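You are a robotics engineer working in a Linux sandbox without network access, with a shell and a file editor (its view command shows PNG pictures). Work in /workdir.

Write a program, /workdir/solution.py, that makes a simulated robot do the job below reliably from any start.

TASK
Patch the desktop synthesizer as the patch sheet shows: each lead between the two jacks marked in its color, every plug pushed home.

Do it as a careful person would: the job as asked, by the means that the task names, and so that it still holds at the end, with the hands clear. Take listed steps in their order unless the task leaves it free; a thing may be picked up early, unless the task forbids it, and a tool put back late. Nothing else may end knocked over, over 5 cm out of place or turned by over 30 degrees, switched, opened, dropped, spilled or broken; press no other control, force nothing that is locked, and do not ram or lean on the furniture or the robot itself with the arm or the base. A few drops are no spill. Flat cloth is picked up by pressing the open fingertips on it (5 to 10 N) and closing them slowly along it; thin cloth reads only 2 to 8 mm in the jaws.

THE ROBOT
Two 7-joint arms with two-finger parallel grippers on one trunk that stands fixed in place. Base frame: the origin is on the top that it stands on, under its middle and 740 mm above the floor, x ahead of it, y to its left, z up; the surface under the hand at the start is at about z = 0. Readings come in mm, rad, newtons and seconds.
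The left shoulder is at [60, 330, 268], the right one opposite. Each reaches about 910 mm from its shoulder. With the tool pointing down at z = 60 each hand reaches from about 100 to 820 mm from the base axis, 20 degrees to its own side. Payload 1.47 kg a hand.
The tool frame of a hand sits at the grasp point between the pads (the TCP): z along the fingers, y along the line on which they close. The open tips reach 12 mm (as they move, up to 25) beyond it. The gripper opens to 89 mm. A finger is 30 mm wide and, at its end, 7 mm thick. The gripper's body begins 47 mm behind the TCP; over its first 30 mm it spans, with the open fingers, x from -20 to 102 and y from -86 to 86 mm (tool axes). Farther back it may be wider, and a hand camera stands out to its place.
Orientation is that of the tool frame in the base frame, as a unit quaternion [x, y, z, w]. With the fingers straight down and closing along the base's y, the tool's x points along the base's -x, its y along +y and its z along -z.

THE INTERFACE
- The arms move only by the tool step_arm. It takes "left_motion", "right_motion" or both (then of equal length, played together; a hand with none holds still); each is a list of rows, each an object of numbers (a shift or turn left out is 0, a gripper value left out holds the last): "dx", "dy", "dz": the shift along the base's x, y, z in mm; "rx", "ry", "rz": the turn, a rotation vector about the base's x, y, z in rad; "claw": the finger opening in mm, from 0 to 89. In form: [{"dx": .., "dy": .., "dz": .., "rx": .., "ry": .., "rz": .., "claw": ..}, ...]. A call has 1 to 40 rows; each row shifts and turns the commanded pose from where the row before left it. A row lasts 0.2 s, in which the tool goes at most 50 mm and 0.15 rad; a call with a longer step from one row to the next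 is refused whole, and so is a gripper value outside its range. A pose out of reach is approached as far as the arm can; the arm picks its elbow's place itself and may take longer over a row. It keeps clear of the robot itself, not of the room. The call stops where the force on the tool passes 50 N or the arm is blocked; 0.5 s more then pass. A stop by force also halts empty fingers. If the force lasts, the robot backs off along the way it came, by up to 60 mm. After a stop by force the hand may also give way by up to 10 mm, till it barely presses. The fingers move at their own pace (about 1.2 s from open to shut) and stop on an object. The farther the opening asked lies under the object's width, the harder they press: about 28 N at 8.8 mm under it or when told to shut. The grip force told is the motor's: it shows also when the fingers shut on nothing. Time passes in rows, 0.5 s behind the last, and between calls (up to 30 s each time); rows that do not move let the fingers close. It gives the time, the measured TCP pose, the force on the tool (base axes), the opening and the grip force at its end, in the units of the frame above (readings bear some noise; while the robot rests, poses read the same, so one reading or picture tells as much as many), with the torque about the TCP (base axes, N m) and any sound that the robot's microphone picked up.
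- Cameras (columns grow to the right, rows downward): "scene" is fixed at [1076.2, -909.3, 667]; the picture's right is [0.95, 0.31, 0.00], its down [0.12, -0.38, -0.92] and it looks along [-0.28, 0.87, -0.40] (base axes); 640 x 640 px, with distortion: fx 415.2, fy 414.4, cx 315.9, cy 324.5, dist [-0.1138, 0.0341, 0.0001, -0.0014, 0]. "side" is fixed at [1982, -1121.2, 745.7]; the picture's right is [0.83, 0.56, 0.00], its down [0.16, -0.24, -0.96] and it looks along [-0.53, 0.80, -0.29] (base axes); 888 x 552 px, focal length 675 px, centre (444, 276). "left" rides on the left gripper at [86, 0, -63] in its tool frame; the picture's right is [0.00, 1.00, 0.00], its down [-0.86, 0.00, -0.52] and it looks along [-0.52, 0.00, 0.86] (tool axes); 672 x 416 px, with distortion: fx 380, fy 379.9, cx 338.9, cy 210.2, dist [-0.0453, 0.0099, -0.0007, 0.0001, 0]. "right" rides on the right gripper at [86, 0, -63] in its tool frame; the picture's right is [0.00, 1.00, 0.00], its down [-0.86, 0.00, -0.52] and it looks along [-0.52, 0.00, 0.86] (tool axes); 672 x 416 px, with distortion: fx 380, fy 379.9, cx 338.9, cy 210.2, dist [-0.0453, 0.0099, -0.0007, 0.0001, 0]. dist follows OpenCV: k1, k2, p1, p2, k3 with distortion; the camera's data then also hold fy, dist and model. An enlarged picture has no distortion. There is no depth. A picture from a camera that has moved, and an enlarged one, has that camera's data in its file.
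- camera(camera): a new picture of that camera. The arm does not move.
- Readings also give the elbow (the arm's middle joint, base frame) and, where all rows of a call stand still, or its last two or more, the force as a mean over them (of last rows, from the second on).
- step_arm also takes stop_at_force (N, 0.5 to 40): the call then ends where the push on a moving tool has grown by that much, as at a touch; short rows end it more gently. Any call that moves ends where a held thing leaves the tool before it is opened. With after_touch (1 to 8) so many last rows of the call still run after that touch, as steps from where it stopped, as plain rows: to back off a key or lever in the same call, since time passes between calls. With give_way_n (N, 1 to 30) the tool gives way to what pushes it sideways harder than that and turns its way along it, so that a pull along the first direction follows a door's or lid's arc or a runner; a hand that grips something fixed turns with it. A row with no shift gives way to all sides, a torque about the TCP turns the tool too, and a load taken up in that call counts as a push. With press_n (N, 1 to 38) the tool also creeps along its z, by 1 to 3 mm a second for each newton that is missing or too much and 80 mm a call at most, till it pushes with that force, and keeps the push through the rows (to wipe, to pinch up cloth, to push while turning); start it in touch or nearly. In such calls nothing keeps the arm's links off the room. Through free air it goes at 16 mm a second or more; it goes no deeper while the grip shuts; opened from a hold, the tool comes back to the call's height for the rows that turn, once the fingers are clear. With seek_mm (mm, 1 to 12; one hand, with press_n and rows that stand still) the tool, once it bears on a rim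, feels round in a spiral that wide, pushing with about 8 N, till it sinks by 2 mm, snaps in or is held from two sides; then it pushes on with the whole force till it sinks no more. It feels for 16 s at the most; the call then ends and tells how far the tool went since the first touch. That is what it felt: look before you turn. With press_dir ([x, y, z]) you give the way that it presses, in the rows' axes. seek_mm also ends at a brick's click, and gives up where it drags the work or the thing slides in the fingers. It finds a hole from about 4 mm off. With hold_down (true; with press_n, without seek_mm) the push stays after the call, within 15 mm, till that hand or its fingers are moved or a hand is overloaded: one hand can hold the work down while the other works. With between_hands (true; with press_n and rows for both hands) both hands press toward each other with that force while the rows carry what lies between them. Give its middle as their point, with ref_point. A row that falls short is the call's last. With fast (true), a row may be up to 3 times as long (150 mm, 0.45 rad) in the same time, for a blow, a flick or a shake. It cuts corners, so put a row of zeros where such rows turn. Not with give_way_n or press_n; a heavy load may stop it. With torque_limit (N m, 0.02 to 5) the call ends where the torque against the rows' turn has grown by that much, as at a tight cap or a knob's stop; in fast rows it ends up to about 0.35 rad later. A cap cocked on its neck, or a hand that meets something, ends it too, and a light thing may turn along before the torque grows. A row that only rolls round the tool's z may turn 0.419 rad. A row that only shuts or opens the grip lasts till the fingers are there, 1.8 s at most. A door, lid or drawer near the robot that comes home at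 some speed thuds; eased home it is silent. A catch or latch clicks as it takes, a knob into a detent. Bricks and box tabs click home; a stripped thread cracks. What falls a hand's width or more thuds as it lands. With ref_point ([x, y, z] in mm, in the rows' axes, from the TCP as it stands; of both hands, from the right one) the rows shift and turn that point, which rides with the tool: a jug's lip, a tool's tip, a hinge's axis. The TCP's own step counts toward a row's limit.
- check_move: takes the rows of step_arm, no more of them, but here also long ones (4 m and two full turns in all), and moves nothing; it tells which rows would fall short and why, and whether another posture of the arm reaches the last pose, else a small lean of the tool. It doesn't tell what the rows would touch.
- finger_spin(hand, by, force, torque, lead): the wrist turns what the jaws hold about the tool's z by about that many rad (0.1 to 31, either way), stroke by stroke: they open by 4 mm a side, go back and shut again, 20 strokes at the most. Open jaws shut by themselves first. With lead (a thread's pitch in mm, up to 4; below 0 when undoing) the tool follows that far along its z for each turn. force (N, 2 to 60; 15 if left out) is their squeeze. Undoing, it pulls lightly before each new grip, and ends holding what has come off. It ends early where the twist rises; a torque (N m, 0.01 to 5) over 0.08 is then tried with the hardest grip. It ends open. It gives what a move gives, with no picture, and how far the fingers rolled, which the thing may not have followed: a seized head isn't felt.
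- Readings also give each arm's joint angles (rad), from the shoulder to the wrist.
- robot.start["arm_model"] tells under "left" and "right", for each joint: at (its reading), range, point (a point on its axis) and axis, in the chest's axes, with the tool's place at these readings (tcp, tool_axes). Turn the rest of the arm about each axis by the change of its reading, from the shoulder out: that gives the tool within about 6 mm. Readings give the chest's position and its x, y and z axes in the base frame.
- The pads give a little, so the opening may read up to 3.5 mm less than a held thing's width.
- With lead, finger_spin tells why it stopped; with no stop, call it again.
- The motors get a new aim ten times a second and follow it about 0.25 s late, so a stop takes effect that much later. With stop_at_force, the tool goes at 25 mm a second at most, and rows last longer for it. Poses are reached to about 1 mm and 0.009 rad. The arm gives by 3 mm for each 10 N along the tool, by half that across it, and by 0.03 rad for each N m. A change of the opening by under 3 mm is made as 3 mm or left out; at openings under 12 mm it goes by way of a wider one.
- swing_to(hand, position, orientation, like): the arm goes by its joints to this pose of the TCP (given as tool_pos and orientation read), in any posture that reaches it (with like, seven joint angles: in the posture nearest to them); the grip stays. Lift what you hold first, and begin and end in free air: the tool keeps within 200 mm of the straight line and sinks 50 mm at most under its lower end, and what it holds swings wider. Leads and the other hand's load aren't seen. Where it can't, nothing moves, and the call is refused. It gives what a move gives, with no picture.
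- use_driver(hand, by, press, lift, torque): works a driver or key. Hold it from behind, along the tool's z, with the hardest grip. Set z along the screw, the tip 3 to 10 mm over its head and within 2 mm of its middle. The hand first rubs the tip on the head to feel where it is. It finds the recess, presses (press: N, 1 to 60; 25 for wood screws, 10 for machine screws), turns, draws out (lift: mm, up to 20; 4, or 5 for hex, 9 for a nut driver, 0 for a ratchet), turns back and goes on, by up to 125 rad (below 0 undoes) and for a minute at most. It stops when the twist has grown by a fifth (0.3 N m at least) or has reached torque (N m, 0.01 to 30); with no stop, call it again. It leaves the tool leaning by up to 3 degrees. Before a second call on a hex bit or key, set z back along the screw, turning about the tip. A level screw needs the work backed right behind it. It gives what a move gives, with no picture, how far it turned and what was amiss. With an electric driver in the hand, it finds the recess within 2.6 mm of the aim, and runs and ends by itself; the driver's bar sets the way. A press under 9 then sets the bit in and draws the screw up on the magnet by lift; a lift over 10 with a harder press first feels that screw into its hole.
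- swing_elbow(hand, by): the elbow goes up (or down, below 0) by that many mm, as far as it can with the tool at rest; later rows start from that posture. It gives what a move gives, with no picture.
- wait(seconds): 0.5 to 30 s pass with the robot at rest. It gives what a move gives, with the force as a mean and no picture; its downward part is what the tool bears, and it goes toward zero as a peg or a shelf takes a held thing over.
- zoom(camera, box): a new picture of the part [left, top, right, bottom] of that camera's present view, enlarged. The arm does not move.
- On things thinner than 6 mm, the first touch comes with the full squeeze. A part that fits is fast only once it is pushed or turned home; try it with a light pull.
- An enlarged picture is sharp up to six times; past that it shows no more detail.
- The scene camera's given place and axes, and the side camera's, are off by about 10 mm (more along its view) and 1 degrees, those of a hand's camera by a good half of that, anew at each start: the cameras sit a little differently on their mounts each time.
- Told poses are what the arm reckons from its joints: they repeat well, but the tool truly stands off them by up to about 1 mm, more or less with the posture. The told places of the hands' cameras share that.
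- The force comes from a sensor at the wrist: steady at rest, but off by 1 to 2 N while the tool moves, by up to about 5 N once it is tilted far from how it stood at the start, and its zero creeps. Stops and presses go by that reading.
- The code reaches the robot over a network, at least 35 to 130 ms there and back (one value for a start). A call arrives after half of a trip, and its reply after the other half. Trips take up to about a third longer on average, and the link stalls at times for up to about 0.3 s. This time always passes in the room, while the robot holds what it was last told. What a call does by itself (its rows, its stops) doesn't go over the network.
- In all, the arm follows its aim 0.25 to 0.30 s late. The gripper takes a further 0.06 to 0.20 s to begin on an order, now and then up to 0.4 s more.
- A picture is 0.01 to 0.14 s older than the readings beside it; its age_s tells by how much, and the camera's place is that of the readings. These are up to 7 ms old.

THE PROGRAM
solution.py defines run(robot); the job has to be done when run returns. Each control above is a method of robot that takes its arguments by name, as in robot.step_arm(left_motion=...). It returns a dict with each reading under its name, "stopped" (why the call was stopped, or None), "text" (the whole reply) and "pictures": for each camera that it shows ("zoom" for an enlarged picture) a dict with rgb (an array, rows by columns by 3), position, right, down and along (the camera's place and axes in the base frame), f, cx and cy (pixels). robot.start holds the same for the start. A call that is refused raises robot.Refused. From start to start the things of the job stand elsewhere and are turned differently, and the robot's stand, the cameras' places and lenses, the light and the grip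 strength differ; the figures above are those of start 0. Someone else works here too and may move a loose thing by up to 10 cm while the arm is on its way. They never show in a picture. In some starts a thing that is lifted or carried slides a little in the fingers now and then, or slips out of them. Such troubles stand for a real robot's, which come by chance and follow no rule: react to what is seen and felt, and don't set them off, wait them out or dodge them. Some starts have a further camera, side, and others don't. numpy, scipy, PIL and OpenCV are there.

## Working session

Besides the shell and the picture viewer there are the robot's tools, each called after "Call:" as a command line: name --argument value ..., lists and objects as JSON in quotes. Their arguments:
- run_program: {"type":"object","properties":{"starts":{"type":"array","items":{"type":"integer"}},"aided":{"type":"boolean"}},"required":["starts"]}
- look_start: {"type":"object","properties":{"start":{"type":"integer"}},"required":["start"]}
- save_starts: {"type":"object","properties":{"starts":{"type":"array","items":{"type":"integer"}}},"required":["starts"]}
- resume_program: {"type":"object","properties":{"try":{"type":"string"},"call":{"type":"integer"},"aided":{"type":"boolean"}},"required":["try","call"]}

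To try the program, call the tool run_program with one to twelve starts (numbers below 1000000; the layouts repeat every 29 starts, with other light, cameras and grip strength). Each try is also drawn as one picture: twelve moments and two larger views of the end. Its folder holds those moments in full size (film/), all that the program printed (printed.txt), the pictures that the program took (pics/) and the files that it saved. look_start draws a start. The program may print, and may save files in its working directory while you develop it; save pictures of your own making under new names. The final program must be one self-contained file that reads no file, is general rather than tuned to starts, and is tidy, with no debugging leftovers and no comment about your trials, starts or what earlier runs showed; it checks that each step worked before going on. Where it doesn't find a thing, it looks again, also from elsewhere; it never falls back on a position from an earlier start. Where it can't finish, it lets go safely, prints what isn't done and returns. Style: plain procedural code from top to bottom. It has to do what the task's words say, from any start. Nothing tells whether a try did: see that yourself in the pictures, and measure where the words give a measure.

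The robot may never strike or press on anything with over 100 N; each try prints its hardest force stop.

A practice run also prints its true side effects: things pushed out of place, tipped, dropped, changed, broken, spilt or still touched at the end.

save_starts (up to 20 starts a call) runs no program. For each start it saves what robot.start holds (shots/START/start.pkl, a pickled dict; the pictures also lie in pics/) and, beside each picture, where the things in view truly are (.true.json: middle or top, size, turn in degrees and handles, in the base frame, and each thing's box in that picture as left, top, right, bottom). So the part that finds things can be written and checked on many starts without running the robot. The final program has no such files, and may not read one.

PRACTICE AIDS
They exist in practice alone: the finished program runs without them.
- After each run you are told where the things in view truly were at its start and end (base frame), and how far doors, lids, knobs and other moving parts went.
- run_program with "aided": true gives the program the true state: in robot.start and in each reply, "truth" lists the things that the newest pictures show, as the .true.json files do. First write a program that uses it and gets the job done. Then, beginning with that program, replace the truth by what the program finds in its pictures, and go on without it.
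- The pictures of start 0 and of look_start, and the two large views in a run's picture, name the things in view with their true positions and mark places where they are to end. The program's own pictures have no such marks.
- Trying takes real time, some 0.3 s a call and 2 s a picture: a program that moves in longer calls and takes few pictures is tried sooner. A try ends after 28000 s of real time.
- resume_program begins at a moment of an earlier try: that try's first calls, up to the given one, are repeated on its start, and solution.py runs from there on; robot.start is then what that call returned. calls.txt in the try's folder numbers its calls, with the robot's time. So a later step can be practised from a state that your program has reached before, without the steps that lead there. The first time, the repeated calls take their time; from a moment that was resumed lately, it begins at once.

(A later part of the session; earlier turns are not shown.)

```bash
cd /workdir && cat src/d_cam.py src/e_synth.py src/g_survey.py src/h_plug.py
```

```text
# ---------------------------------------------------------------- cameras

CAMERA_IN_TOOL = np.array([86.0, 0.0, -63.0])
CAMERA_TILT = np.radians(31.1)
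MOUNT_SPREAD = np.array([5, 5, 8, 0.009, 0.009, 0.009])  # how far a camera may sit from its told place
POSE_SPREAD = np.array([0.5, 0.5, 0.5, 0.0015, 0.0015, 0.0015])  # and the hand from its own


def make_view(hand, picture):
    """A picture without distortion, with the camera's told place."""
    rgb, f, centre = picture["rgb"], picture["f"], np.array([picture["cx"], picture["cy"]])
    if "dist" in picture:
        told = np.array([[f, 0, centre[0]], [0, picture["fy"], centre[1]], [0, 0, 1]])
        square = np.array([[f, 0, centre[0]], [0, f, centre[1]], [0, 0, 1]])
        rgb = cv2.undistort(rgb, told, np.array(picture["dist"], float), None, square)
    axes = Rotation.from_matrix(np.c_[picture["right"], picture["down"], picture["along"]]).as_matrix()
    return SimpleNamespace(hand=hand, rgb=rgb, f=f, centre=centre, told=(np.array(picture["position"], float), axes),
                           tool=pose_now(hand))


def camera_pose(view, mount=None):
    """The camera's place, corrected by how it truly sits on its mount."""
    mount = S.mount[view.hand] if mount is None else mount
    position, axes = view.told
    return position + axes @ mount[:3], axes @ turn(mount[3:])


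def project(view, points, mount=None):
    position, axes = camera_pose(view, mount)
    d = (np.asarray(points, float) - position) @ axes
    return view.centre + view.f * d[..., :2] / np.maximum(d[..., 2:], 1e-3)


def ray(view, pixel):
    position, axes = camera_pose(view)
    return position, unit(axes @ np.r_[(np.asarray(pixel) - view.centre) / view.f, 1])


def in_picture(view, points, border=0):
    pixels = project(view, points)
    return ((pixels >= border) & (pixels <= np.array(view.rgb.shape[1::-1]) - 1 - border)).all(-1)


def sample(view, points, image=None):
    """The picture's values at a grid of points in space."""
    pixels = np.clip(project(view, points), -9999, 9999).astype(np.float32)
    return cv2.remap(view.rgb if image is None else image, pixels[..., 0], pixels[..., 1], cv2.INTER_LINEAR,
                     borderMode=cv2.BORDER_REPLICATE)


def grid(origin, across, along, half_across, half_along, pitch):
    """Points on a plane: columns run along 'across', rows along 'along'."""
    a = np.arange(-round(half_across / pitch), round(half_across / pitch) + 1) * pitch
    b = np.arange(-round(half_along / pitch), round(half_along / pitch) + 1) * pitch
    return origin + a[None, :, None] * across + b[:, None, None] * along


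def look(hand):
    command("wait", seconds=0.5)
    view = make_view(hand, S.robot.camera(camera=hand)["pictures"][hand])
    S.lens[hand] = (view.f, view.centre, view.rgb.shape)
    return view


def look_closer(hand, points, border=12):
    """An enlarged picture of the part of the view that holds the points."""
    command("wait", seconds=0.5)
    f, centre, shape = S.lens[hand]
    position, axes = pose_now(hand)
    c, s = np.cos(CAMERA_TILT), np.sin(CAMERA_TILT)
    view = SimpleNamespace(hand=hand, f=f, centre=centre,
                           told=(position + axes @ CAMERA_IN_TOOL, axes @ [[0, -c, -s], [1, 0, 0], [0, -s, c]]))
    pixels, size = project(view, points), np.array(shape[1::-1])
    low = np.clip(pixels.min(0) - border, 0, size - 60)
    high = np.clip(pixels.max(0) + border, low + 60, size)
    box = [int(x) for x in (*low, *high)]
    return make_view(hand, S.robot.zoom(camera=hand, box=box)["pictures"]["zoom"])


def viewpoint(target, yaw, slant, distance):
    """Tool pose whose camera stands toward yaw from the target and looks at it, slant away from straight down."""
    axes = tool_axes(yaw, CAMERA_TILT - slant)
    camera = target + distance * (np.sin(slant) * heading(yaw) + np.cos(slant) * UP)
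    return camera - axes @ CAMERA_IN_TOOL, axes


# ---------------------------------------------------------------- finding the synthesizer

def panel_pattern(pitch):
    """The panel as seen from above, rows from its front to its back."""
    points = grid(np.zeros(3), heading(0), heading(np.pi / 2), SYNTH_HALF[0] + 6, SYNTH_HALF[1] + 6, pitch)
    u, v = points[..., 0], points[..., 1]
    pattern = MODULE_RGB[np.clip((u + 216) // 54, 0, 7).astype(int)]
    pattern[(np.abs(u) > 216) | (np.abs(v) > 72)] = (40, 28, 22)
    pattern[(np.abs(u) > SYNTH_HALF[0]) | (np.abs(v) > SYNTH_HALF[1] + 1)] = (185, 140, 90)
    return pattern.astype(np.float32)


def synth_guesses(views, centre, reach, yaws):
    """Places where the pictures look like the panel, the best first."""
    pitch, found = 4.0, []
    pattern = panel_pattern(pitch)
    blurred = [cv2.GaussianBlur(view.rgb, (0, 0), 1.0) for view in views]
    for yaw in yaws:
        points = grid(np.r_[centre[:2], PANEL_HEIGHT], heading(yaw), heading(yaw + np.pi / 2),
                      reach + SYNTH_HALF[0], reach + SYNTH_HALF[1], pitch)
        score = sum(np.maximum(0, cv2.matchTemplate(sample(view, points, image).astype(np.float32), pattern,
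                                                    cv2.TM_CCOEFF_NORMED)) ** 2
                    for view, image in zip(views, blurred))
        row, column = np.unravel_index(score.argmax(), score.shape)
        found.append((score.max(), frame(points[row + len(pattern) // 2, column + pattern.shape[1] // 2], yaw)))
    guesses = []
    for _, guess in sorted(found, key=lambda item: -item[0]):
        if all(abs(wrap(guess.yaw - g.yaw)) > 0.2 for g in guesses):
            guesses.append(guess)
    return guesses[:4]


def jack_pattern(jack, pitch, blur):
    """A jack from above: hole, nut and a printed ring that stands out from its module."""
    radius = np.linalg.norm(grid(np.zeros(3), heading(0), heading(np.pi / 2), 7.5, 7.5, pitch), axis=-1)
    light = MODULE_RGB[JACK_SLOTS[jack][0]].mean() > 128
    pattern = np.select([radius < 2, radius < 4.3, radius < 6.2], [0, 0.5, 0 if light else 1], 0.8 if light else 0.1)
    return cv2.GaussianBlur(pattern.astype(np.float32), (0, 0), blur / pitch)


def peak_of(score):
    """Row and column of the highest value, to a fraction of a cell; None at the border."""
    row, column = np.unravel_index(score.argmax(), score.shape)
    if not (0 < row < score.shape[0] - 1 and 0 < column < score.shape[1] - 1):
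        return None
    lines = score[row - 1:row + 2, column], score[row, column - 1:column + 2]
    return np.array([row, column]) + [0.5 * (a - c) / (a - 2 * b + c - 1e-9) for a, b, c in lines]


def spot_jacks(view, synth, reach):
    """The pixel of each free jack that shows within reach of where it is expected."""
    grey = cv2.cvtColor(view.rgb, cv2.COLOR_RGB2GRAY).astype(np.float32)
    places, spots, pitch = to_base(synth, JACKS), {}, 0.4
    for jack in set(np.flatnonzero(in_picture(view, places, 8))) - set(S.seated):
        pixel_size = np.linalg.norm(places[jack] - view.told[0]) / view.f
        points = grid(places[jack], synth.axes[:, 0], synth.axes[:, 1], reach + 7.5, reach + 7.5, pitch)
        score = cv2.matchTemplate(sample(view, points, grey), jack_pattern(jack, pitch, 0.3 + 0.6 * pixel_size),
                                  cv2.TM_CCOEFF_NORMED)
        peak = peak_of(score)
        if peak is not None and score.max() > (0.68 if pixel_size > 0.25 else 0.58):
            offset = (peak[::-1] - (len(score) - 1) / 2) * pitch
            spots[jack] = project(view, places[jack] + synth.axes[:, :2] @ offset)
    return spots


def spot_errors(view, spots, synth, mount=None):
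    """How far each spotted jack lies from its expected pixel, in mm at the jack."""
    places = to_base(synth, JACKS[list(spots)])
    size = np.linalg.norm(places - view.told[0], axis=1, keepdims=True) / view.f
    return (project(view, places, mount) - list(spots.values())) * size


def nudged(synth, change):
    return frame(synth.origin + [change[0], change[1], 0], synth.yaw + change[2] / 200)


def fit_synth(view, guess, reaches=(20, 6)):
    """The synthesizer's place that fits the jacks in the picture, and the jacks that agree with it."""
    synth, spots = guess, {}
    for reach in reaches:
        spots = spot_jacks(view, synth, reach)
        if len(spots) < 3:
            return guess, {}
        fit = least_squares(lambda x: spot_errors(view, spots, nudged(synth, x)).ravel(), np.zeros(3), loss="soft_l1")
        synth = nudged(synth, fit.x)
    errors = np.linalg.norm(spot_errors(view, spots, synth), axis=1)
    return synth, {jack: spots[jack] for jack, error in zip(spots, errors) if error < 2.5}


def find_synth(views, centre=(330, 0), reach=300, yaws=np.radians(np.arange(0, 360, 4))):
    """The synthesizer's place and the jacks seen on it, from the picture that shows it best."""
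    fits = [fit_synth(view, guess) for guess in synth_guesses(views, centre, reach, yaws) for view in views]
    return max(fits, key=lambda fit: len(fit[1]))


def calibrate(views):
    """Fit the cameras' mounts and the synthesizer's place to the jacks; each picture's own place is a little unsure."""
    seen = [(view, spots) for view in views for spots in [fit_synth(view, S.synth)[1]] if spots]
    if min(sum(view.hand == hand for view, _ in seen) for hand in HANDS) < 3:
        return False

    def mounts(x):
        return dict(zip(HANDS, x[3:15].reshape(2, 6) * MOUNT_SPREAD))

    def misfit(x):
        synth, mount, own = nudged(S.synth, x), mounts(x), x[15:].reshape(-1, 6) * POSE_SPREAD
        errors = [spot_errors(*pair, synth, mount[pair[0].hand] + shift).ravel() for pair, shift in zip(seen, own)]
        return np.r_[np.arcsinh(np.concatenate(errors) / 0.2), x[3:]]

    fit = least_squares(misfit, np.zeros(15 + 6 * len(seen)))
    S.synth, S.mount = nudged(S.synth, fit.x), mounts(fit.x)
    note("calibrated", len(seen), S.synth.origin, *[np.r_[x[:3], 1000 * x[3:]] for x in S.mount.values()], "own", fit.x[15:].std())
    return np.median(np.abs(fit.fun)) < 1.5

# ---------------------------------------------------------------- getting to know the table

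def survey():
    """Find the synthesizer and the sheet from high above; gives the pictures that showed them."""
    for hand in HANDS:
        position, axes = pose_now(hand)
        if position[2] < 330:
            glide(hand, [(np.r_[position[:2], 335], axes)])
    for x, y, height in ((320, 200, 650), (260, 150, 700), (400, 260, 620)):
        for hand in sorted(HANDS, key=lambda h: abs(pose_now(h)[0][1])):
            travel_to_pose(hand, viewpoint(np.array([x, y if hand == "left" else -y, 0]), 0, 0, height))
        views = [look(hand) for hand in HANDS]
        synth, spots = find_synth(views)
        if len(spots) < 8:
            continue
        S.synth = synth
        score, sheet = find_sheet(views)
        if score > 0.4:
            S.sheet, S.free_height = sheet, ARCH_HEIGHT
            return views
    raise Setback("the synthesizer and its sheet were not found")


def look_from(hand, target, yaw, slant, distance):
    """A list with the picture from that viewpoint, empty where the hand cannot get there."""
    return [look(hand)] if travel_to_pose(hand, viewpoint(target, yaw, slant, distance)) else []


def look_round(target, twist=0.0):
    """Pictures of a place from three sides, by the hand that has it at a good distance."""
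    for hand in sorted(HANDS, key=lambda h: abs(np.linalg.norm(target - foot_of(h)) - 400)):
        park(other_hand(hand))
        outward = yaw_of(target - foot_of(hand)) + twist
        views = [view for yaw in (-0.9, 0, 0.9) for view in look_from(hand, target, outward + yaw, 0.28, 430)]
        if len(views) > 1:
            return views
    return []


def look_nearer(hand):
    """A list with the picture from much nearer along the line of sight, empty where the hand cannot get there."""
    here = station_now(hand)
    sight = pose_now(hand)[1] @ [-np.sin(CAMERA_TILT), 0, np.cos(CAMERA_TILT)]
    near = here._replace(place=here.place + sight * (PANEL_HEIGHT + 65 - here.place[2]) / sight[2])
    if not can_follow(hand, way_through(hand, [here, near])):
        return []
    go_along(hand, [near], 40)
    view = look(hand)
    go_along(hand, [here], 40)
    return [view]


def panel_views(hand, twist, near=False):
    u = np.clip(to_frame(S.synth, [400, foot_of(hand)[1] / 3, 0])[0], -100, 100)
    target = to_base(S.synth, [u, -24, 0])
    views = []
    for yaw, slant, distance in ((-1.4, 0.5, 380), (-0.5, 0.6, 400), (0.4, 0.25, 360), (1.4, 0.5, 380)):
        seen = look_from(hand, target, yaw_of(target - foot_of(hand)) + yaw + twist, slant, distance)
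        views += seen + (look_nearer(hand) if seen and near and slant > 0.4 else [])
    return views


def calibrate_hands():
    """Let each hand look at the panel from several sides, till its camera is known well; gives the pictures."""
    for twist in (0.0, 0.3, -0.3):
        views = []
        for hand in HANDS:
            park(other_hand(hand))
            set_grip(hand, READY_OPENING)
            views += panel_views(hand, twist, near=True)
        if calibrate(views):
            return views
        survey()
    raise Setback("the jacks could not be measured")


def read_patch():
    """Read the sheet until two pictures agree."""
    readings = []
    for hand in HANDS[::-1]:
        park(other_hand(hand))
        for aside, slant in ((0.15, 0.65), (-0.15, 0.55), (0.45, 0.7), (-0.45, 0.7)):
            for view in look_from(hand, on_sheet(S.sheet, 0.0, 255.0), S.sheet.yaw - np.pi / 2 + aside, slant, 420):
                score, sheet = fit_sheet([view], S.sheet)
                if score < 0.45:
                    score, sheet = find_sheet([view])
                if score < 0.45:
                    continue
                S.sheet, patch = sheet, read_sheet(view, sheet)
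                if patch and patch in readings:
                    return patch
                readings.append(patch)
    raise Setback("the sheet could not be read")

# ---------------------------------------------------------------- finding plugs

def learn_colours(hand, views):
    """A table for this camera: how likely each colour of pixel shows each lead, judged by the panel's white."""
    points = to_base(S.synth, [[54 * module - 189 + u, v, 0] for module in (0, 3)
                               for u in range(-20, 21, 5) for v in range(-66, 30, 6)])
    seen = np.concatenate([sample(view, points[None])[0][in_picture(view, points, 3)]
                           for view in views if view.hand == hand]).astype(float)
    cast = seen[seen.max(1) < 250].sum(0)
    white = np.percentile(seen[:, 1], 62) * cast / cast[1]
    kinds = [(shade, 0.28, (0, 0.08, 0.18)) for shade in COLOURS.values()]
    kinds += [(shade, 0.25, (0, 0.05)) for shade in BACKGROUNDS]
    levels = np.arange(4, 256, 8, dtype=np.float32)
    pixels = np.stack(np.meshgrid(levels, levels, levels, indexing="ij"), -1).reshape(-1, 3)
    odds = []
    for shade, dimmest, glosses in kinds:
        shown = np.array([np.minimum(white * gain * (np.array(shade) + gloss), 255)
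                          for gain in np.geomspace(dimmest, 1.4, 16) for gloss in glosses], np.float32)
        spread = 5 + 0.035 * np.linalg.norm(shown, axis=1)
        odds.append((np.exp(-0.5 * (pair_distances(pixels, shown) / spread) ** 2) / spread ** 3).mean(1))
    total, S.colour_table[hand] = sum(odds) + 2e-7, {}
    for odd, (name, shade) in zip(odds, COLOURS.items()):
        strength = (pixels / white).min(1) if name == "white" else np.ptp(pixels / white, axis=1) / np.ptp(shade)
        S.colour_table[hand][name] = (strength * odd / total).astype(np.float32).reshape(32, 32, 32)


def likeness(view, colour, size):
    """How much each pixel shows the lead, from 0 to 1, with size pixels to the mm; the sheet is left out."""
    rgb = cv2.GaussianBlur(view.rgb, (0, 0), 0.6) >> 3
    image = S.colour_table[view.hand][colour][rgb[..., 0], rgb[..., 1], rgb[..., 2]]
    nearby = cv2.dilate(cv2.GaussianBlur(image, (0, 0), 1.5 * size), np.ones((int(24 * size) | 1,) * 2, np.uint8))
    image = np.clip(image / np.maximum(0.65 * nearby, 0.2) - 0.25, 0, 1)
    face = on_sheet(S.sheet, *np.mgrid[-SHEET_HALF_WIDTH:SHEET_HALF_WIDTH:22j, 0:300:16j])
    face = project(view, face[in_picture(view, face, -300)])
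    if len(face):
        cv2.fillConvexPoly(image, cv2.convexHull(face.astype(np.int32)), 0)
    knobs = to_base(S.synth, [[u, v, z] for u in range(-212, 213, 53) for v in (30, 54) for z in (0, 15)])
    if colour == "white" and in_picture(view, knobs, -300).any():
        cv2.fillConvexPoly(image, cv2.convexHull(project(view, knobs[in_picture(view, knobs, -300)]).astype(np.int32)), 0)
    return cv2.GaussianBlur(image, (0, 0), 0.5 * size)


def plug_template(gap):
    """Spots just inside and outside a plug's outline, as rows (from the tip, sideways, bulge of a rim, weight)."""
    sides = [(s, k * w, 0, 0, k) for s, w in ((17, 5.6), (20, 5.6), (24, 5.6), (28, 5.6), (32, 5.6), (35, 5.5))
             for k in (-1, 1)]
    front = [(13.8, w, -np.sqrt(27 - w * w), -1, 0) for w in (-3.8, -3, 3, 3.8)]
    back = [(s, k * w, 1.5, 0, k) for s, w in ((40.5, 4.7), (46, 2.9), (49.5, 2.6)) for k in (-1, 1)]
    return np.array([(s + way * gap * ds, w + way * gap * dw, bulge, -way * weight / len(spots))
                     for weight, spots in ((0.5, sides), (0.2, front), (0.3, back))
                     for s, w, bulge, ds, dw in spots for way in (-1, 1)])


def plug_scores(views, images, points, axes, gap=1.4):
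    """How well the two best pictures show a plug at each point with each axis; 1 is a perfect match."""
    from_tip, sideways, bulge, weights = plug_template(gap).T
    scores = [np.zeros(len(points))]
    for view, image in zip(views, images):
        sight = unit(points - view.told[0])
        across = np.cross(axes, sight)
        slant = np.abs((axes * sight).sum(1)) / np.maximum(np.linalg.norm(across, axis=1), 0.3)
        along = POINT_TO_TIP - from_tip - slant[:, None] * bulge
        spots = points[:, None] + along[..., None] * axes[:, None] + sideways[:, None] * unit(across)[:, None]
        scores.append(sample(view, spots, image) @ weights * in_picture(view, points, 4))
    return np.sort(scores, axis=0)[-2:].mean(0) - 0.0004 * np.abs(points[:, 2] - 10)


def blob_pixels(image, size):
    """Where the colour lies about as thick as a plug's barrel."""
    thick = cv2.GaussianBlur(image, (0, 0), 3.5 * size) - 0.8 * cv2.GaussianBlur(image, (0, 0), 12 * size)
    window = np.ones((int(16 * size) | 1,) * 2, np.uint8)
    rows, columns = np.nonzero((thick == cv2.dilate(thick, window)) & (thick > 0.25))
    order = np.argsort(-thick[rows, columns])
    return np.c_[columns, rows][order]


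def refine_plug(views, images, point, axis):
    """Draw places and axes at random, each time round the best of those before; gives (score, point, axis)."""
    random, mean, spread = np.random.default_rng(0), np.r_[point, 14 * axis], np.diag([9.0, 9, 25, 9, 9, 25])
    for gap in np.geomspace(2.2, 0.7, 12):
        tried = random.multivariate_normal(mean, spread, 240)
        tried[:, 3:] = 14 * unit(tried[:, 3:])
        good = tried[np.argsort(-plug_scores(views, images, tried[:, :3], tried[:, 3:] / 14, gap))[:24]]
        mean, spread = good.mean(0), 0.35 * spread + (good - mean).T @ (good - mean) / len(good)
    return plug_scores(views, images, mean[None, :3], unit(mean[None, 3:]))[0], mean[:3], unit(mean[3:])


def fit_plug(views, images, points):
    """The best plug near a row of points, as (score, point, axis)."""
    axes = np.array([np.cos(dip) * heading(yaw) - np.sin(dip) * UP for dip in (0.1, 0.6, 1.1)
                     for yaw in np.radians(np.arange(0, 360, 12))])
    points, axes = np.repeat(points, len(axes), 0), np.tile(axes, (len(points), 1))
    scores = plug_scores(views, images, points, axes, 2.4)
    first = axes[scores.argmax()]
    if scores.max() < 0.15:
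        return scores.max(), points[0], first
    starts = [np.where(way * axes @ first > 0, scores, -1).argmax() for way in (1, -1)]
    return max((refine_plug(views, images, points[k], axes[k]) for k in starts), key=lambda fit: fit[0])


def find_plugs(colour, views, centre, reach, least):
    """The loose plugs of that colour within reach of the centre, the plainest first."""
    sizes = [view.f / (1.1 * view.told[0][2]) for view in views]
    images = [likeness(view, colour, size) for view, size in zip(views, sizes)]
    found = []
    for view, image, size in zip(views, images, sizes):
        tried = 0
        for pixel in blob_pixels(image, size):
            camera, sight = ray(view, pixel)
            points = camera + np.outer((np.arange(5, 125, 7) - camera[2]) / min(sight[2], -0.1), sight)
            points = points[(np.linalg.norm((points - centre)[:, :2], axis=1) < reach) & (sheet_distance(points) > 0)]
            known = any(np.linalg.norm(np.cross(plug.point - camera, sight)) < 9 for plug in found if plug.score > 0.6)
            if len(points) and not known and tried < 8:
                tried += 1
                score, point, axis = fit_plug(views, images, points)
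                found.append(SimpleNamespace(score=score, point=point, axis=axis))
    plugs, taken = [], [to_base(S.synth, JACKS[jack] + 13 * UP) for jack in S.seated]
    for plug in sorted(found, key=lambda plug: -plug.score):
        if plug.score > least and all(np.linalg.norm(plug.point - point) > 14 for point in taken):
            plugs.append(plug)
            taken.append(plug.point)
    return plugs


# ---------------------------------------------------------------- the plug in the fingers

def held_axis(tilt):
    return np.stack([np.sin(tilt), np.zeros_like(tilt, float), np.cos(tilt)], -1)


def held_picture(hand, around=()):
    position, axes = pose_now(hand)
    corners = np.array([[x, y, z] for x, z in ((-2, 60), (8, 22)) for y in (-14, 14)])
    return look_closer(hand, np.array([*(corners @ axes.T + position), *around]))


def pin_outline(camera, tilt):
    """Spots on the outline of the pin and the barrel's rim, from the ball of the tip: (spots, outward ways, weights)."""
    axis, side = held_axis(tilt), heading(np.pi / 2)
    sight = unit(PINCH + PINCH_TO_TIP * axis - camera)
    ahead, near = unit(axis - (axis @ sight) * sight), held_axis(tilt + np.pi / 2)
    ways = [np.cos(angle) * ahead + np.sin(angle) * side for angle in np.linspace(-1.05, 1.05, 7)]
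    spots = [(PIN_RADIUS * way, way, 0.25 / 7) for way in ways]
    spots += [(k * PIN_RADIUS * side - back * axis, k * side, 0.4 / 16) for back in range(1, 9) for k in (-1, 1)]
    face, bulge = (PIN_RADIUS - PIN_LENGTH) * axis, np.sign(near @ ahead) * near
    spots += [(face + k * w * side + np.sqrt(25 - w * w) * bulge, ahead, 0.35 / 8) for w in (2.4, 3, 3.6, 4.2) for k in (-1, 1)]
    return [np.array(part) for part in zip(*spots)]


def find_tip(views, level, expected_tilt):
    """Where the ball of the held plug's tip is in the tool; in the last picture it stands at that level."""
    position, axes = views[-1].tool
    camera = (camera_pose(views[-1])[0] - position) @ axes
    roots = [np.sqrt(cv2.GaussianBlur(view.rgb.astype(np.float32), (0, 0), view.f / 1000) + 4) for view in views]
    ahead, sideways = (part.reshape(-1, 1) for part in np.meshgrid(np.arange(-9, 33, 0.2), np.arange(-2, 2.1, 0.2)))
    arms = (ahead * np.cross(UP, axes[:, 1]) + sideways * axes[:, 1] + (level - (position + axes @ PINCH)[2]) * UP) @ axes
    fits = [(0, None)]
    for tilt in np.radians(np.arange(4, 90, 4)):
        near = arms[np.abs(np.arctan2(arms[:, 0], arms[:, 2]) - tilt) < 0.09]
        if len(near):
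            spots, ways, weights = pin_outline(camera, tilt)
            contrast = 1
            for view, image in zip(views, roots):
                inner, outer = (sample(view, (PINCH + near[:, None] + spots + gap * ways) @ view.tool[1].T + view.tool[0], image)
                                for gap in (-0.25, 0.25))
                contrast = contrast * (np.linalg.norm(outer - inner, axis=2) + 0.15)
            scores = (contrast ** (0.5 / len(views)) @ weights - 0.5 * (tilt - expected_tilt) ** 2
                      - 0.003 * (np.linalg.norm(near, axis=1) - PINCH_TO_TIP) ** 2)
            fits.append((scores.max(), PINCH + near[scores.argmax()]))
    score, ball = max(fits, key=lambda fit: fit[0])
    note("pin", score, ball)
    if score < 0.6:
        raise Setback("no plug shows in the fingers")
    return ball
```

```bash
cd /workdir && cat sv.py ls.sh d.sh b.sh; ls dev; wc -l dev/*
```

```text
import sys,pickle,cv2,numpy as np
def load(f):
    d=pickle.load(open(f,'rb'))
    for v in d['views']:
        if v.rgb.ndim<3: v.rgb=np.ascontiguousarray(cv2.imdecode(v.rgb,1)[...,::-1])
    return d
def montage(ims,cols,w,out='/workdir/tmp/m.png'):
    ims=[cv2.resize(i,(w,int(i.shape[0]*w/i.shape[1])),interpolation=cv2.INTER_AREA) for i in ims]
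    h=max(i.shape[0] for i in ims); M=np.zeros((h*((len(ims)+cols-1)//cols),w*cols,3),np.uint8)
    for k,i in enumerate(ims): M[k//cols*h:k//cols*h+i.shape[0],k%cols*w:k%cols*w+w]=i
    cv2.imwrite(out,M[...,::-1])
if __name__=='__main__':
    ims=[]
    for f in sys.argv[3:]:
        ims+=[v.rgb for v in load(f)['views']] if f.endswith('pkl') else [cv2.imread(f)[...,::-1]]
    montage(ims,int(sys.argv[1]),int(sys.argv[2]))
#!/bin/sh
# ls.sh run start : one short line per event
grep -v -E "found|  press|from |arc |hole offset|picked|then |calibrated|touch [0-9]|pin |caught True|refused${3:+|$3}" /workdir/runs/$1_start$2/log.txt | sed -E 's/ +/ /g; s/\[ /[/g; s/array//; s/ roll 0.0//; s/ r0 / /; s/ real [0-9]+ cpu [0-9]+//; s/^ ?([0-9]+)\.[0-9]/\1/; s/([0-9])\.[0-9]?([] ])/\1\2/g; s/The [a-z]+ lead: /! /; s/ plan / /' | cut -c1-120
#!/bin/sh
cd /workdir; cat src/[a-k]_*.py dev/truth.py dev/notes.py "$@" > solution.py; python3 -c "import ast;ast.parse(open('solution.py').read())"
#!/bin/sh
cd /workdir; cat src/[a-k]_*.py | grep -v '^ *note[a-z_]*(' > tmp/final.py; cat tmp/final.py "$@" > solution.py
e1.py
e2.py
e3.py
e4.py
e5.py
e6.py
e7.py
e8.py
e9.py
fast.py
few.py
hang.py
kin.py
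lib0.py
lib1.py
log.py
n2.py
n4.py
n8.py
notes.py
nul.py
quick.py
rec.py
t_aid.py
t_all.py
t_cal.py
t_survey.py
t_sw.py
truth.py
x1.py
x2.py
x3.py
   23 dev/e1.py
   33 dev/e2.py
   20 dev/e3.py
   32 dev/e4.py
   20 dev/e5.py
   25 dev/e6.py
   37 dev/e7.py
   44 dev/e8.py
   24 dev/e9.py
    1 dev/fast.py
   10 dev/few.py
    1 dev/hang.py
   28 dev/kin.py
   71 dev/lib0.py
   41 dev/lib1.py
    5 dev/log.py
    1 dev/n2.py
    1 dev/n4.py
    1 dev/n8.py
   81 dev/notes.py
    2 dev/nul.py
   12 dev/quick.py
   20 dev/rec.py
   37 dev/t_aid.py
    6 dev/t_all.py
   26 dev/t_cal.py
   16 dev/t_survey.py
   12 dev/t_sw.py
   18 dev/truth.py
   52 dev/x1.py
   36 dev/x2.py
   28 dev/x3.py
  764 total
```

```bash
cd /workdir && cat dev/notes.py dev/truth.py dev/few.py dev/n8.py dev/fast.py; R=runs/026_start30; python3 sv.py 3 620 $R/s0564_blue.jpg $R/s0685_fail_blue.jpg $R/s0780_blue.jpg $R/s0798_fail_blue.jpg $R/s0987_fail_blue.jpg $R/s1194_fail_blue.jpg
```

```text
# ---- dev only
import pickle, builtins, os, re, time
np.set_printoptions(precision=1,suppress=True,linewidth=170)
_log=open('log.txt','w'); os.makedirs('views',exist_ok=True); _T0=time.time()
START=int(re.search(r'start(\d+)',os.getcwd()).group(1)) if 'start' in os.getcwd() else None
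def print(*a):
    builtins.print('%6.1f'%S.reading['time_s'],*['%.2f'%x if isinstance(x,(float,np.floating)) else x for x in a],file=_log,flush=True)
def note(*a): print(' ',*a)
def note_if(c,*a):
    if c: note(*a)
class _Rob:
    def __init__(s,r): s.r=r; s.truth=None
    def __getattr__(s,k):
        f=getattr(s.r,k)
        if k in('camera','zoom','step_arm','swing_to','wait'):
            def g(**a):
                x=f(**a); s.truth=x.get('truth') or s.truth
                if 'heard' in x['text'] and 'snap' not in x['text']: note('SOUND',[l for l in x['text'].splitlines() if 'heard' in l])
                if x.get('stopped') and 'changed by as much' not in x['stopped']: note('STOP',x['stopped'])
                return x
            return g
        return f
_make_view=make_view
def make_view(hand,picture):
    v=_make_view(hand,picture); v.truth=S.robot.truth; v.time=S.reading['time_s']; return v
_K=[0]
def note_view(kind,*views,**k):
    vs=[SimpleNamespace(**{**vars(v),'rgb':cv2.imencode('.jpg',v.rgb[...,::-1],[1,97,cv2.IMWRITE_JPEG_SAMPLING_FACTOR,cv2.IMWRITE_JPEG_SAMPLING_FACTOR_444])[1]}) for v in views]
    pickle.dump(dict(k,views=vs,synth=S.synth,sheet=S.sheet,mount=S.mount,seated=dict(S.seated),lens=S.lens,lying=S.lying,patch=S.patch,table=getattr(S,'table',None),reading={k:v for k,v in S.reading.items() if k not in('pictures',)}),open('views/%04d_%s.pkl'%(S.reading['time_s'],kind),'wb'))
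    if not os.path.exists('views/tables.pkl'): pickle.dump({h:{c:t.astype(np.float16) for c,t in T.items()} for h,T in S.colour_table.items()},open('views/tables.pkl','wb'))
def describe(p):
    if p.jack is None: return 'move %s %.2f roll %.1f %s'%(p.taking.hand,p.cost,p.taking.pick.roll,[to_frame(S.synth,l.point)[:2].round() for l in p.laid])
    rel=lambda y:round(np.degrees(wrap(y-S.synth.yaw)))
    return '%s j%d %.1f t%d r%d yaw %d H %d %s'%(p.taking.hand[0],p.jack,p.cost,np.degrees(p.taking.tilt),np.degrees(p.taking.pick.roll),rel(p.yaw),max(x[0][2] for x in p.legs[0]),'' if not p.laid else 'rest %s %d'%(to_frame(S.synth,p.laid[0].point).round().astype(int),rel(yaw_of(p.laid[0].axis))))
def note_held(tag,hand,ahead=None):
    t=''
    if 'truth' in S.robot.start and TRUTH_HELD:
        S.robot.camera(camera=hand); p,R=pose_now(hand)
        T=[t for t in S.robot.truth or [] if t['name'].endswith('mini plug') and np.linalg.norm(t['centre']-p)<55]
        if T: x=min(T,key=lambda t:np.linalg.norm(t['centre']-p-R@[-4,0,30])); t='T tilt %d %s z%d'%(x['tilt'],R.T@(x['centre']-p),x['centre'][2])
    a=heading(station_now(hand)[1]); note(tag,t,'F',force_now(hand)@np.c_[a,np.cross(a,UP),UP],'w%.1f'%S.reading[hand+'_grip_width'])
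TRUTH_HELD=True
def note_seen(colour,p,old):
    T=true_plugs([S.robot.truth],colour); t=''
    if T:
        q=min(T,key=lambda q:np.linalg.norm(p.point-q.point)); e=p.point-q.point
        t='err %s %d deg'%(np.array([e@q.axis,e@np.cross(UP,q.axis),e[2]]),np.degrees(np.arccos(min(1,p.axis@q.axis))))
    note('seen',p.score,to_frame(S.synth,p.point),'yaw %d dip %d'%(np.degrees(wrap(yaw_of(p.axis)-S.synth.yaw)),np.degrees(dip_of(p))),'off %d'%np.linalg.norm(p.point-old.point),t)
def note_scene(name):
    c=S.robot.start['pictures']['scene']; P=to_base(S.synth,[[u,v,z] for u in(-330,330) for v in(-270,80) for z in(-50,150)])
    d=(P-c['position'])@np.c_[c['right'],c['down'],c['along']]; px=np.array([c['cx'],c['cy']])+c['f']*d[:,:2]/d[:,2:]
    lo,hi=np.clip(px.min(0),0,600),np.clip(px.max(0),40,640)
    cv2.imwrite('s%04d_%s.jpg'%(S.reading['time_s'],name),S.robot.zoom(camera='scene',box=[int(x) for x in(*lo,*hi)])['pictures']['zoom']['rgb'][...,::-1])
    note('==',name,len(S.seated),'real %d cpu %d'%(time.time()-_T0,time.process_time()))
def _far(plan,c0):
    if 'truth' not in S.robot.start or not plan.laid: return None
    c=S.robot.start['pictures']['scene']; d=(c0-c['position'])@np.c_[c['right'],c['down'],c['along']]; px=np.array([c['cx'],c['cy']])+c['f']*d[:2]/d[2]
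    lo,hi=np.clip(px-45,0,580),np.clip(px+45,60,640); S.robot.zoom(camera='scene',box=[int(x) for x in(*lo,*hi)])
    T=[t for t in S.robot.truth or [] if t['name']==S.colour+' mini plug' and np.linalg.norm(t['centre']-c0)<140 and np.linalg.norm(t['centre']-pose_now(plan.taking.hand)[0])>60]
    return min(T,key=lambda t:np.linalg.norm(t['centre']-c0)) if T else None
HANG=0
def note_hang(plan):
    st=station_now(plan.taking.hand); out=[]
    for k in range(HANG):
        t=_far(plan,st.place-65*heading(st.yaw)-265*UP)
        if t: out.append(((t['centre']-st.place)@turn(UP*st.yaw)).round().astype(int).tolist())
        command('wait',seconds=0.5)
    if HANG: note('hang',out)
def note_far(plan):
    t=HANG and plan.laid and _far(plan,plan.laid[-1].point)
    if t: note('far',to_frame(S.synth,t['centre']).round(),'tilt',t['tilt'])
_carry_out=carry_out
def carry_out(colour,plan):
    S.colour=colour; _carry_out(colour,plan)
_run=run
def run(robot):
    try: _run(_Rob(robot))
    except Exception as e:
        if type(e).__name__=='Enough': return print('enough')
        import traceback; print(traceback.format_exc())

def true_plugs(truths,colour):
    """plugs of that colour from truth lists (latest wins)"""
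    out=[]
    for T in truths[::-1]:
        if not T: continue
        L=[t for t in T if t['name']==colour+' mini lead']
        for t in T:
            if t['name']==colour+' mini plug':
                c=np.array(t['centre'],float)
                if any(np.linalg.norm(c-o.centre)<15 for o in out): continue
                LL=L or [t for U in truths[::-1] if U for t in U if t['name']==colour+' mini lead']
                if not LL: continue
                e=min((np.array(x,float) for x in LL[0]['corners']),key=lambda x:np.linalg.norm(x-c))
                ax=unit(c-e)
                if t['tilt']==90: ax=unit(ax*[1,1,0]); c[2]-=.5
                out.append(SimpleNamespace(centre=c,axis=ax,point=c-6.5*ax))
    return out
_lead_order=lead_order
class Enough(Exception): pass
_patch_lead=patch_lead
def patch_lead(colour):
    if lead_order().index(colour)>=NLEADS or S.reading['time_s']>TMAX: raise Enough()
    _patch_lead(colour)
_approach=approach
def approach(colour):
    if S.reading['time_s']>TMAX: raise Enough()
    return _approach(colour)
NLEADS=8; TMAX=2600
TRUTH_HELD=False
```

View /workdir/tmp/m.png

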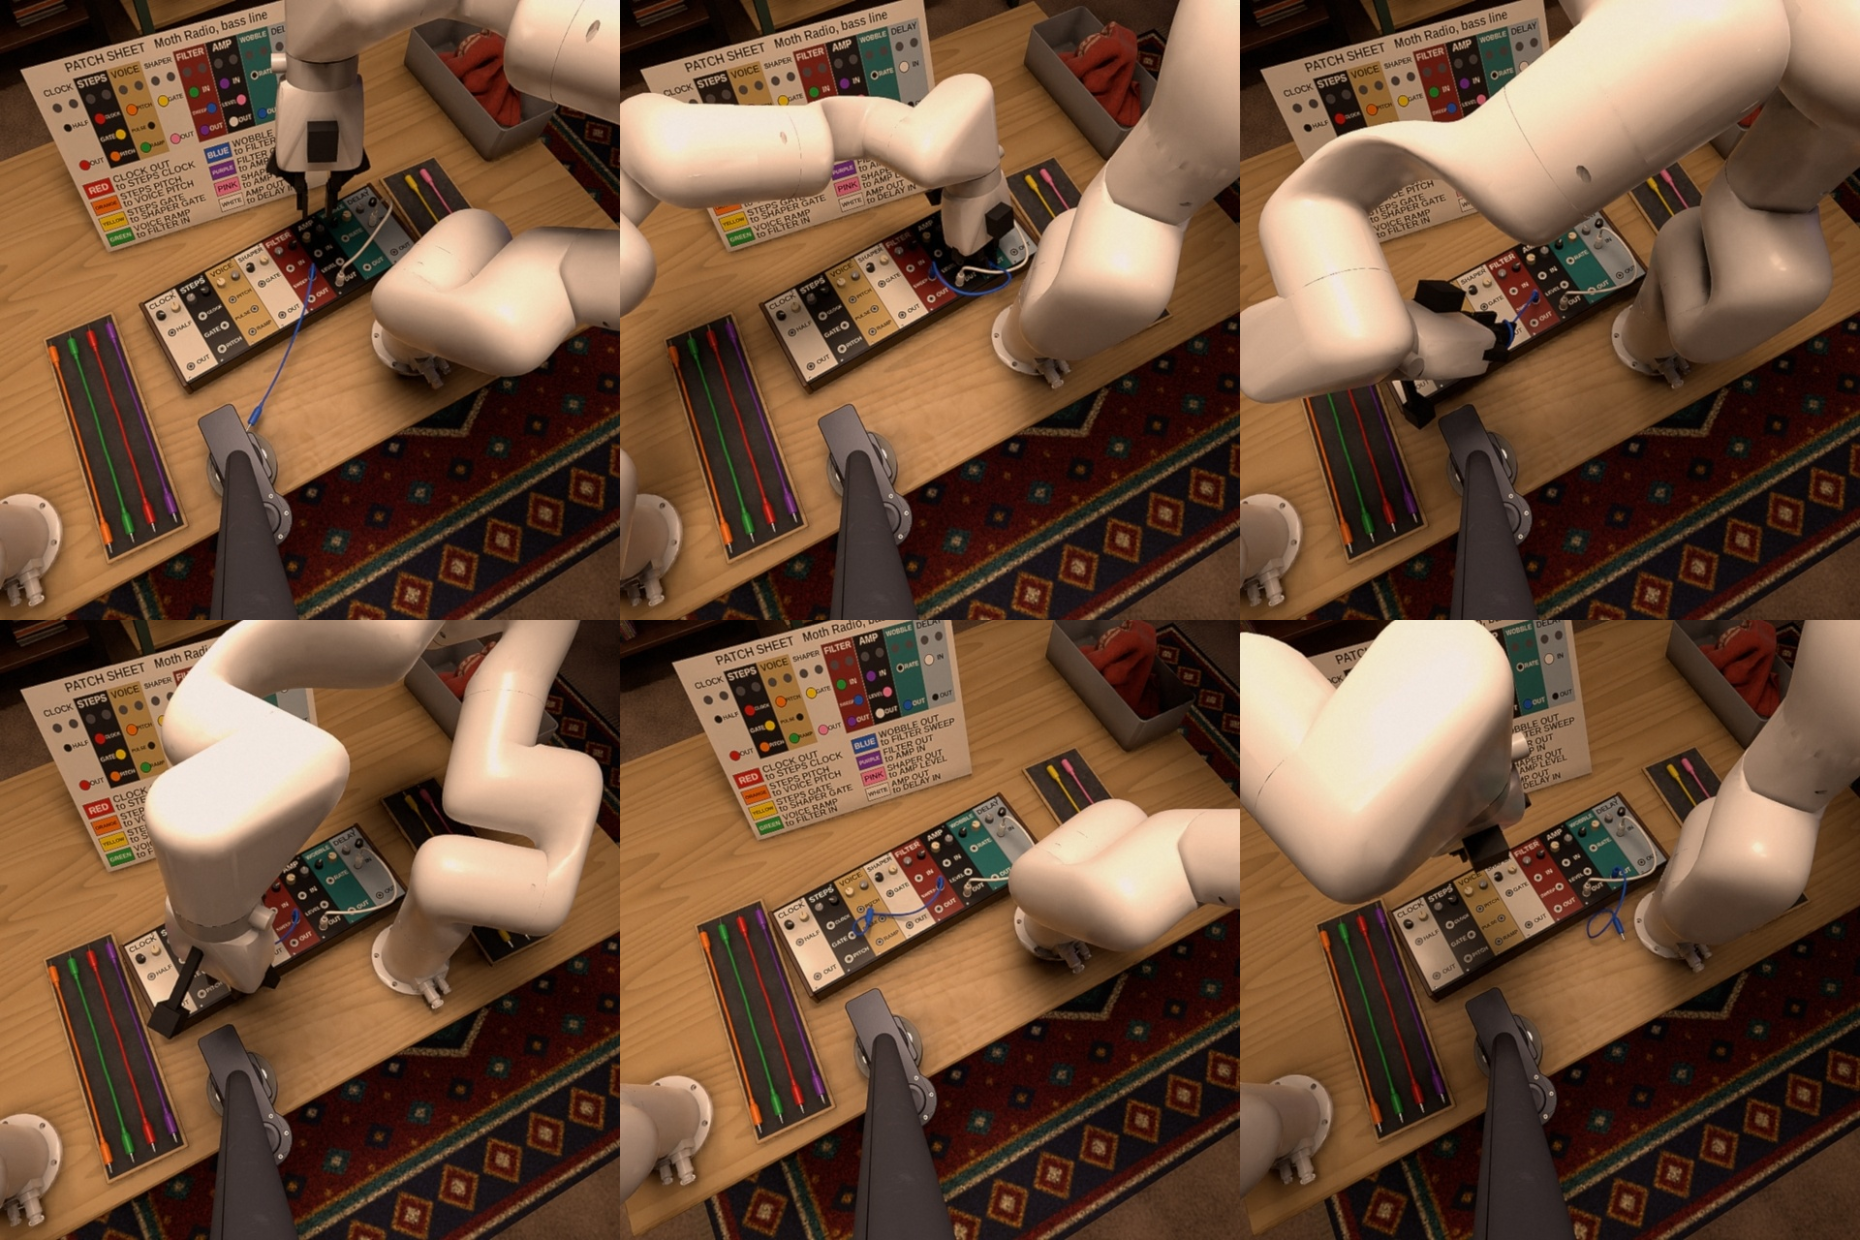

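```bash
cd /workdir && awk '$1>600 && $1<830' runs/026_start30/log.txt | cut -c1-150 | grep -v "arc " | head -80; cat runs/026_start30/printed.txt | head; head -5 runs/026_start30/calls.txt
```

```text
 600.1   seen 0.80 [-154.5 -170.9   -8. ] yaw -149 dip -12 off 51 err [-0.6 -0.7 -4.3] 6 deg
 600.1   plan blue l j17 2.8 t68 r0 yaw 100 H 188 
 613.9   picked  F [ 0.4 -0.2 -0.2] w11.2
 630.3   hole offset [-0.5 -0.5  0. ] 1
 636.0   touch 22.7  F [ 0.2 -0.4  0.1] w11.2
 636.0   pin 1.66 [17.4  0.4 34. ]
 651.0   caught True sunk 5.67
 651.0   from 13.88
 651.8     press 13.91 [-1.2  0.4  6.7] False
 652.6     press 13.91 [-1.5  2.2  9.8] False
 653.4     press 13.91 [-1.   3.8 13.7] False
 654.2     press 13.97 [-0.6  2.5 15.5] False
 655.0     press 14.00 [-0.6  3.9 18.3] False
 655.8     press 13.91 [-0.7  2.6 19.5] False
 656.5     press 13.91 [-0.9  3.8 22.6] False
 657.4     press 13.96 [-0.7  3.5 26.1] False
 658.1     press 14.04 [-0.6  1.6 26.6] False
 658.9     press 13.98 [-0.6  2.  28.1] False
 659.7     press 13.98 [-0.5  2.9 29.5] False
 660.5     press 13.99 [-0.2 -0.1 28.4] False
 661.3     press 14.00 [-0.1  0.3 29.6] False
 662.1     press 14.00 [-0.2  0.2 29.7] False
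 663.7   stuck  F [-1.2  5.6 12.4] w11.2
 666.5   sideways [0.  4.8]
 671.7   regrip  F [-0.1 -0.2 -0.3] w10.9
 671.7   from 0.61
 672.5     press 0.61 [-0.2  1.   2.3] False
 673.3     press 0.67 [-0.4  2.3  5.3] False
 674.1     press 0.64 [-0.4  2.2  7.8] False
 674.9     press 0.54 [-0.6  4.2 11. ] False
 675.7     press 0.51 [-0.2  2.9 12.8] False
 676.5     press 0.55 [-1.1  2.3 14.9] False
 677.3     press 0.45 [-0.6  3.7 18.9] False
 678.0     press 0.46 [-0.1  2.5 20.6] False
 678.8     press 0.27 [-0.6  2.1 23.1] False
 679.6     press -0.43 [-1.2  3.1 24.9] False
 685.6   regrip  F [-0.2  0.  -0.2] w11.2
 685.6   from -0.29
 685.6 The blue lead: the plug did not go home
 685.6   == fail_blue 3 real 1081 cpu 81
 717.7   found blue 0.73 [122.9 -64.6  15.9] [-0.1  0.5 -0.8]
 717.7   plan blue move left 5.89 roll 0.0 [array([-148., -132.])]
 741.2   seen 0.92 [124. -67.  17.] yaw 102 dip 10 off 2 err [ 0.1 -0.  -2.8] 35 deg
 741.2   plan blue move right 6.71 roll 0.3 [array([-148., -132.])]
 764.0   picked  F [-0.2  0.7  0.3] w11.2
 780.1   == blue 3 real 1326 cpu 90
 780.1   plan blue r j17 3.7 t55 r0 yaw 80 H 204 
 780.1   SOUND ['heard: thud']
 798.0 The blue lead: the blue plug is not where it was
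 798.0   == fail_blue 3 real 1386 cpu 93
 826.7   synth moved [-22.2  42.9   0. ] 0 14
1 1.0 s step_arm
2 2.5 s swing_to
3 3.9 s swing_to
4 5.5 s swing_to
5 7.0 s swing_to
```

```bash
cd /workdir && awk '$1>700 && $1<950' runs/026_start33/log.txt | cut -c1-150 | grep -v "arc " | head -60; R=runs/026_start33; python3 sv.py 3 620 $R/s0701_yellow.jpg $R/s0765_yellow.jpg $R/s0810_fail_yellow.jpg $R/s0864_fail_yellow.jpg $R/s0995_fail_yellow.jpg $R/s1438_fail_yellow.jpg
```

```text
 701.8   == yellow 5 real 1161 cpu 62
 701.8   plan yellow r j8 0.7 t55 r0 yaw -60 H 135 
 723.5   seen 0.97 [  -7.3 -191.4  -41.6] yaw -20 dip -7 off 21 err [-1.8 -0.9  1.7] 13 deg
 723.5   plan yellow move right 3.51 roll 0.0 [array([ 91., -30.])]
 740.2   picked  F [-0.5  0.7  0.1] w11.1
 765.4   == yellow 5 real 1285 cpu 69
 765.4   plan yellow r j8 1.0 t55 r0 yaw 20 H 135 
 774.6   SOUND ['heard: thud']
 786.1   seen 0.89 [ 54.  -62.8   7. ] yaw 112 dip 4 off 49 err [7.3 3.9 1.8] 85 deg
 786.1   plan yellow r j8 1.1 t68 r0 yaw 20 H 135 
 801.3   picked  F [ 1.3 -1.4  0.4] w11.1
 810.6 The yellow lead: the jack is not where it was
 810.6   == fail_yellow 5 real 1406 cpu 72
 834.0   plan yellow r j8 0.4 t55 r0 yaw -60 H 135 
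 845.6   seen 0.92 [   7.7 -164.7  -34.3] yaw -114 dip 37 off 25 err [ 0.4 -0.4 -0. ] 2 deg
 845.6   then r j8 0.5 t55 r0 yaw -60 H 135 
 856.0   picked  F [0.4 0.7 0.4] w11.8
 864.3 The yellow lead: the jack is not where it was
 864.3   == fail_yellow 5 real 1530 cpu 73
 877.5   plan yellow r j8 0.7 t55 r0 yaw -100 H 135 
 886.8   seen 0.95 [   8.1 -180.4  -35.2] yaw -100 dip 32 off 11 err [ 0.3 -0.3  0.5] 2 deg
 886.8   then r j8 0.7 t55 r0 yaw -100 H 135 
 895.9   picked  F [1.  0.3 0.6] w11.8
 903.9 The yellow lead: the jack is not where it was
 903.9   == fail_yellow 5 real 1604 cpu 74
 917.8   pull yellow r j3 7.0 t20 r0 yaw -80 H 365 rest [ 91 -30   9] -2
 932.0   touched at [0.3 0.5 5.7]
 933.9   picked  F [-2.1  0.7  0.2] w0.0
 935.1 The yellow lead: the fingers got no good hold of the plug (0.0 mm)
 935.1   == fail_yellow 4 real 1666 cpu 75
 947.2   synth moved [-21.5 -46.1   0. ] 0 12
 947.2   found yellow 0.75 [ -62.1 -160.7  -36.2] [-0.2 -0.8 -0.6]
```

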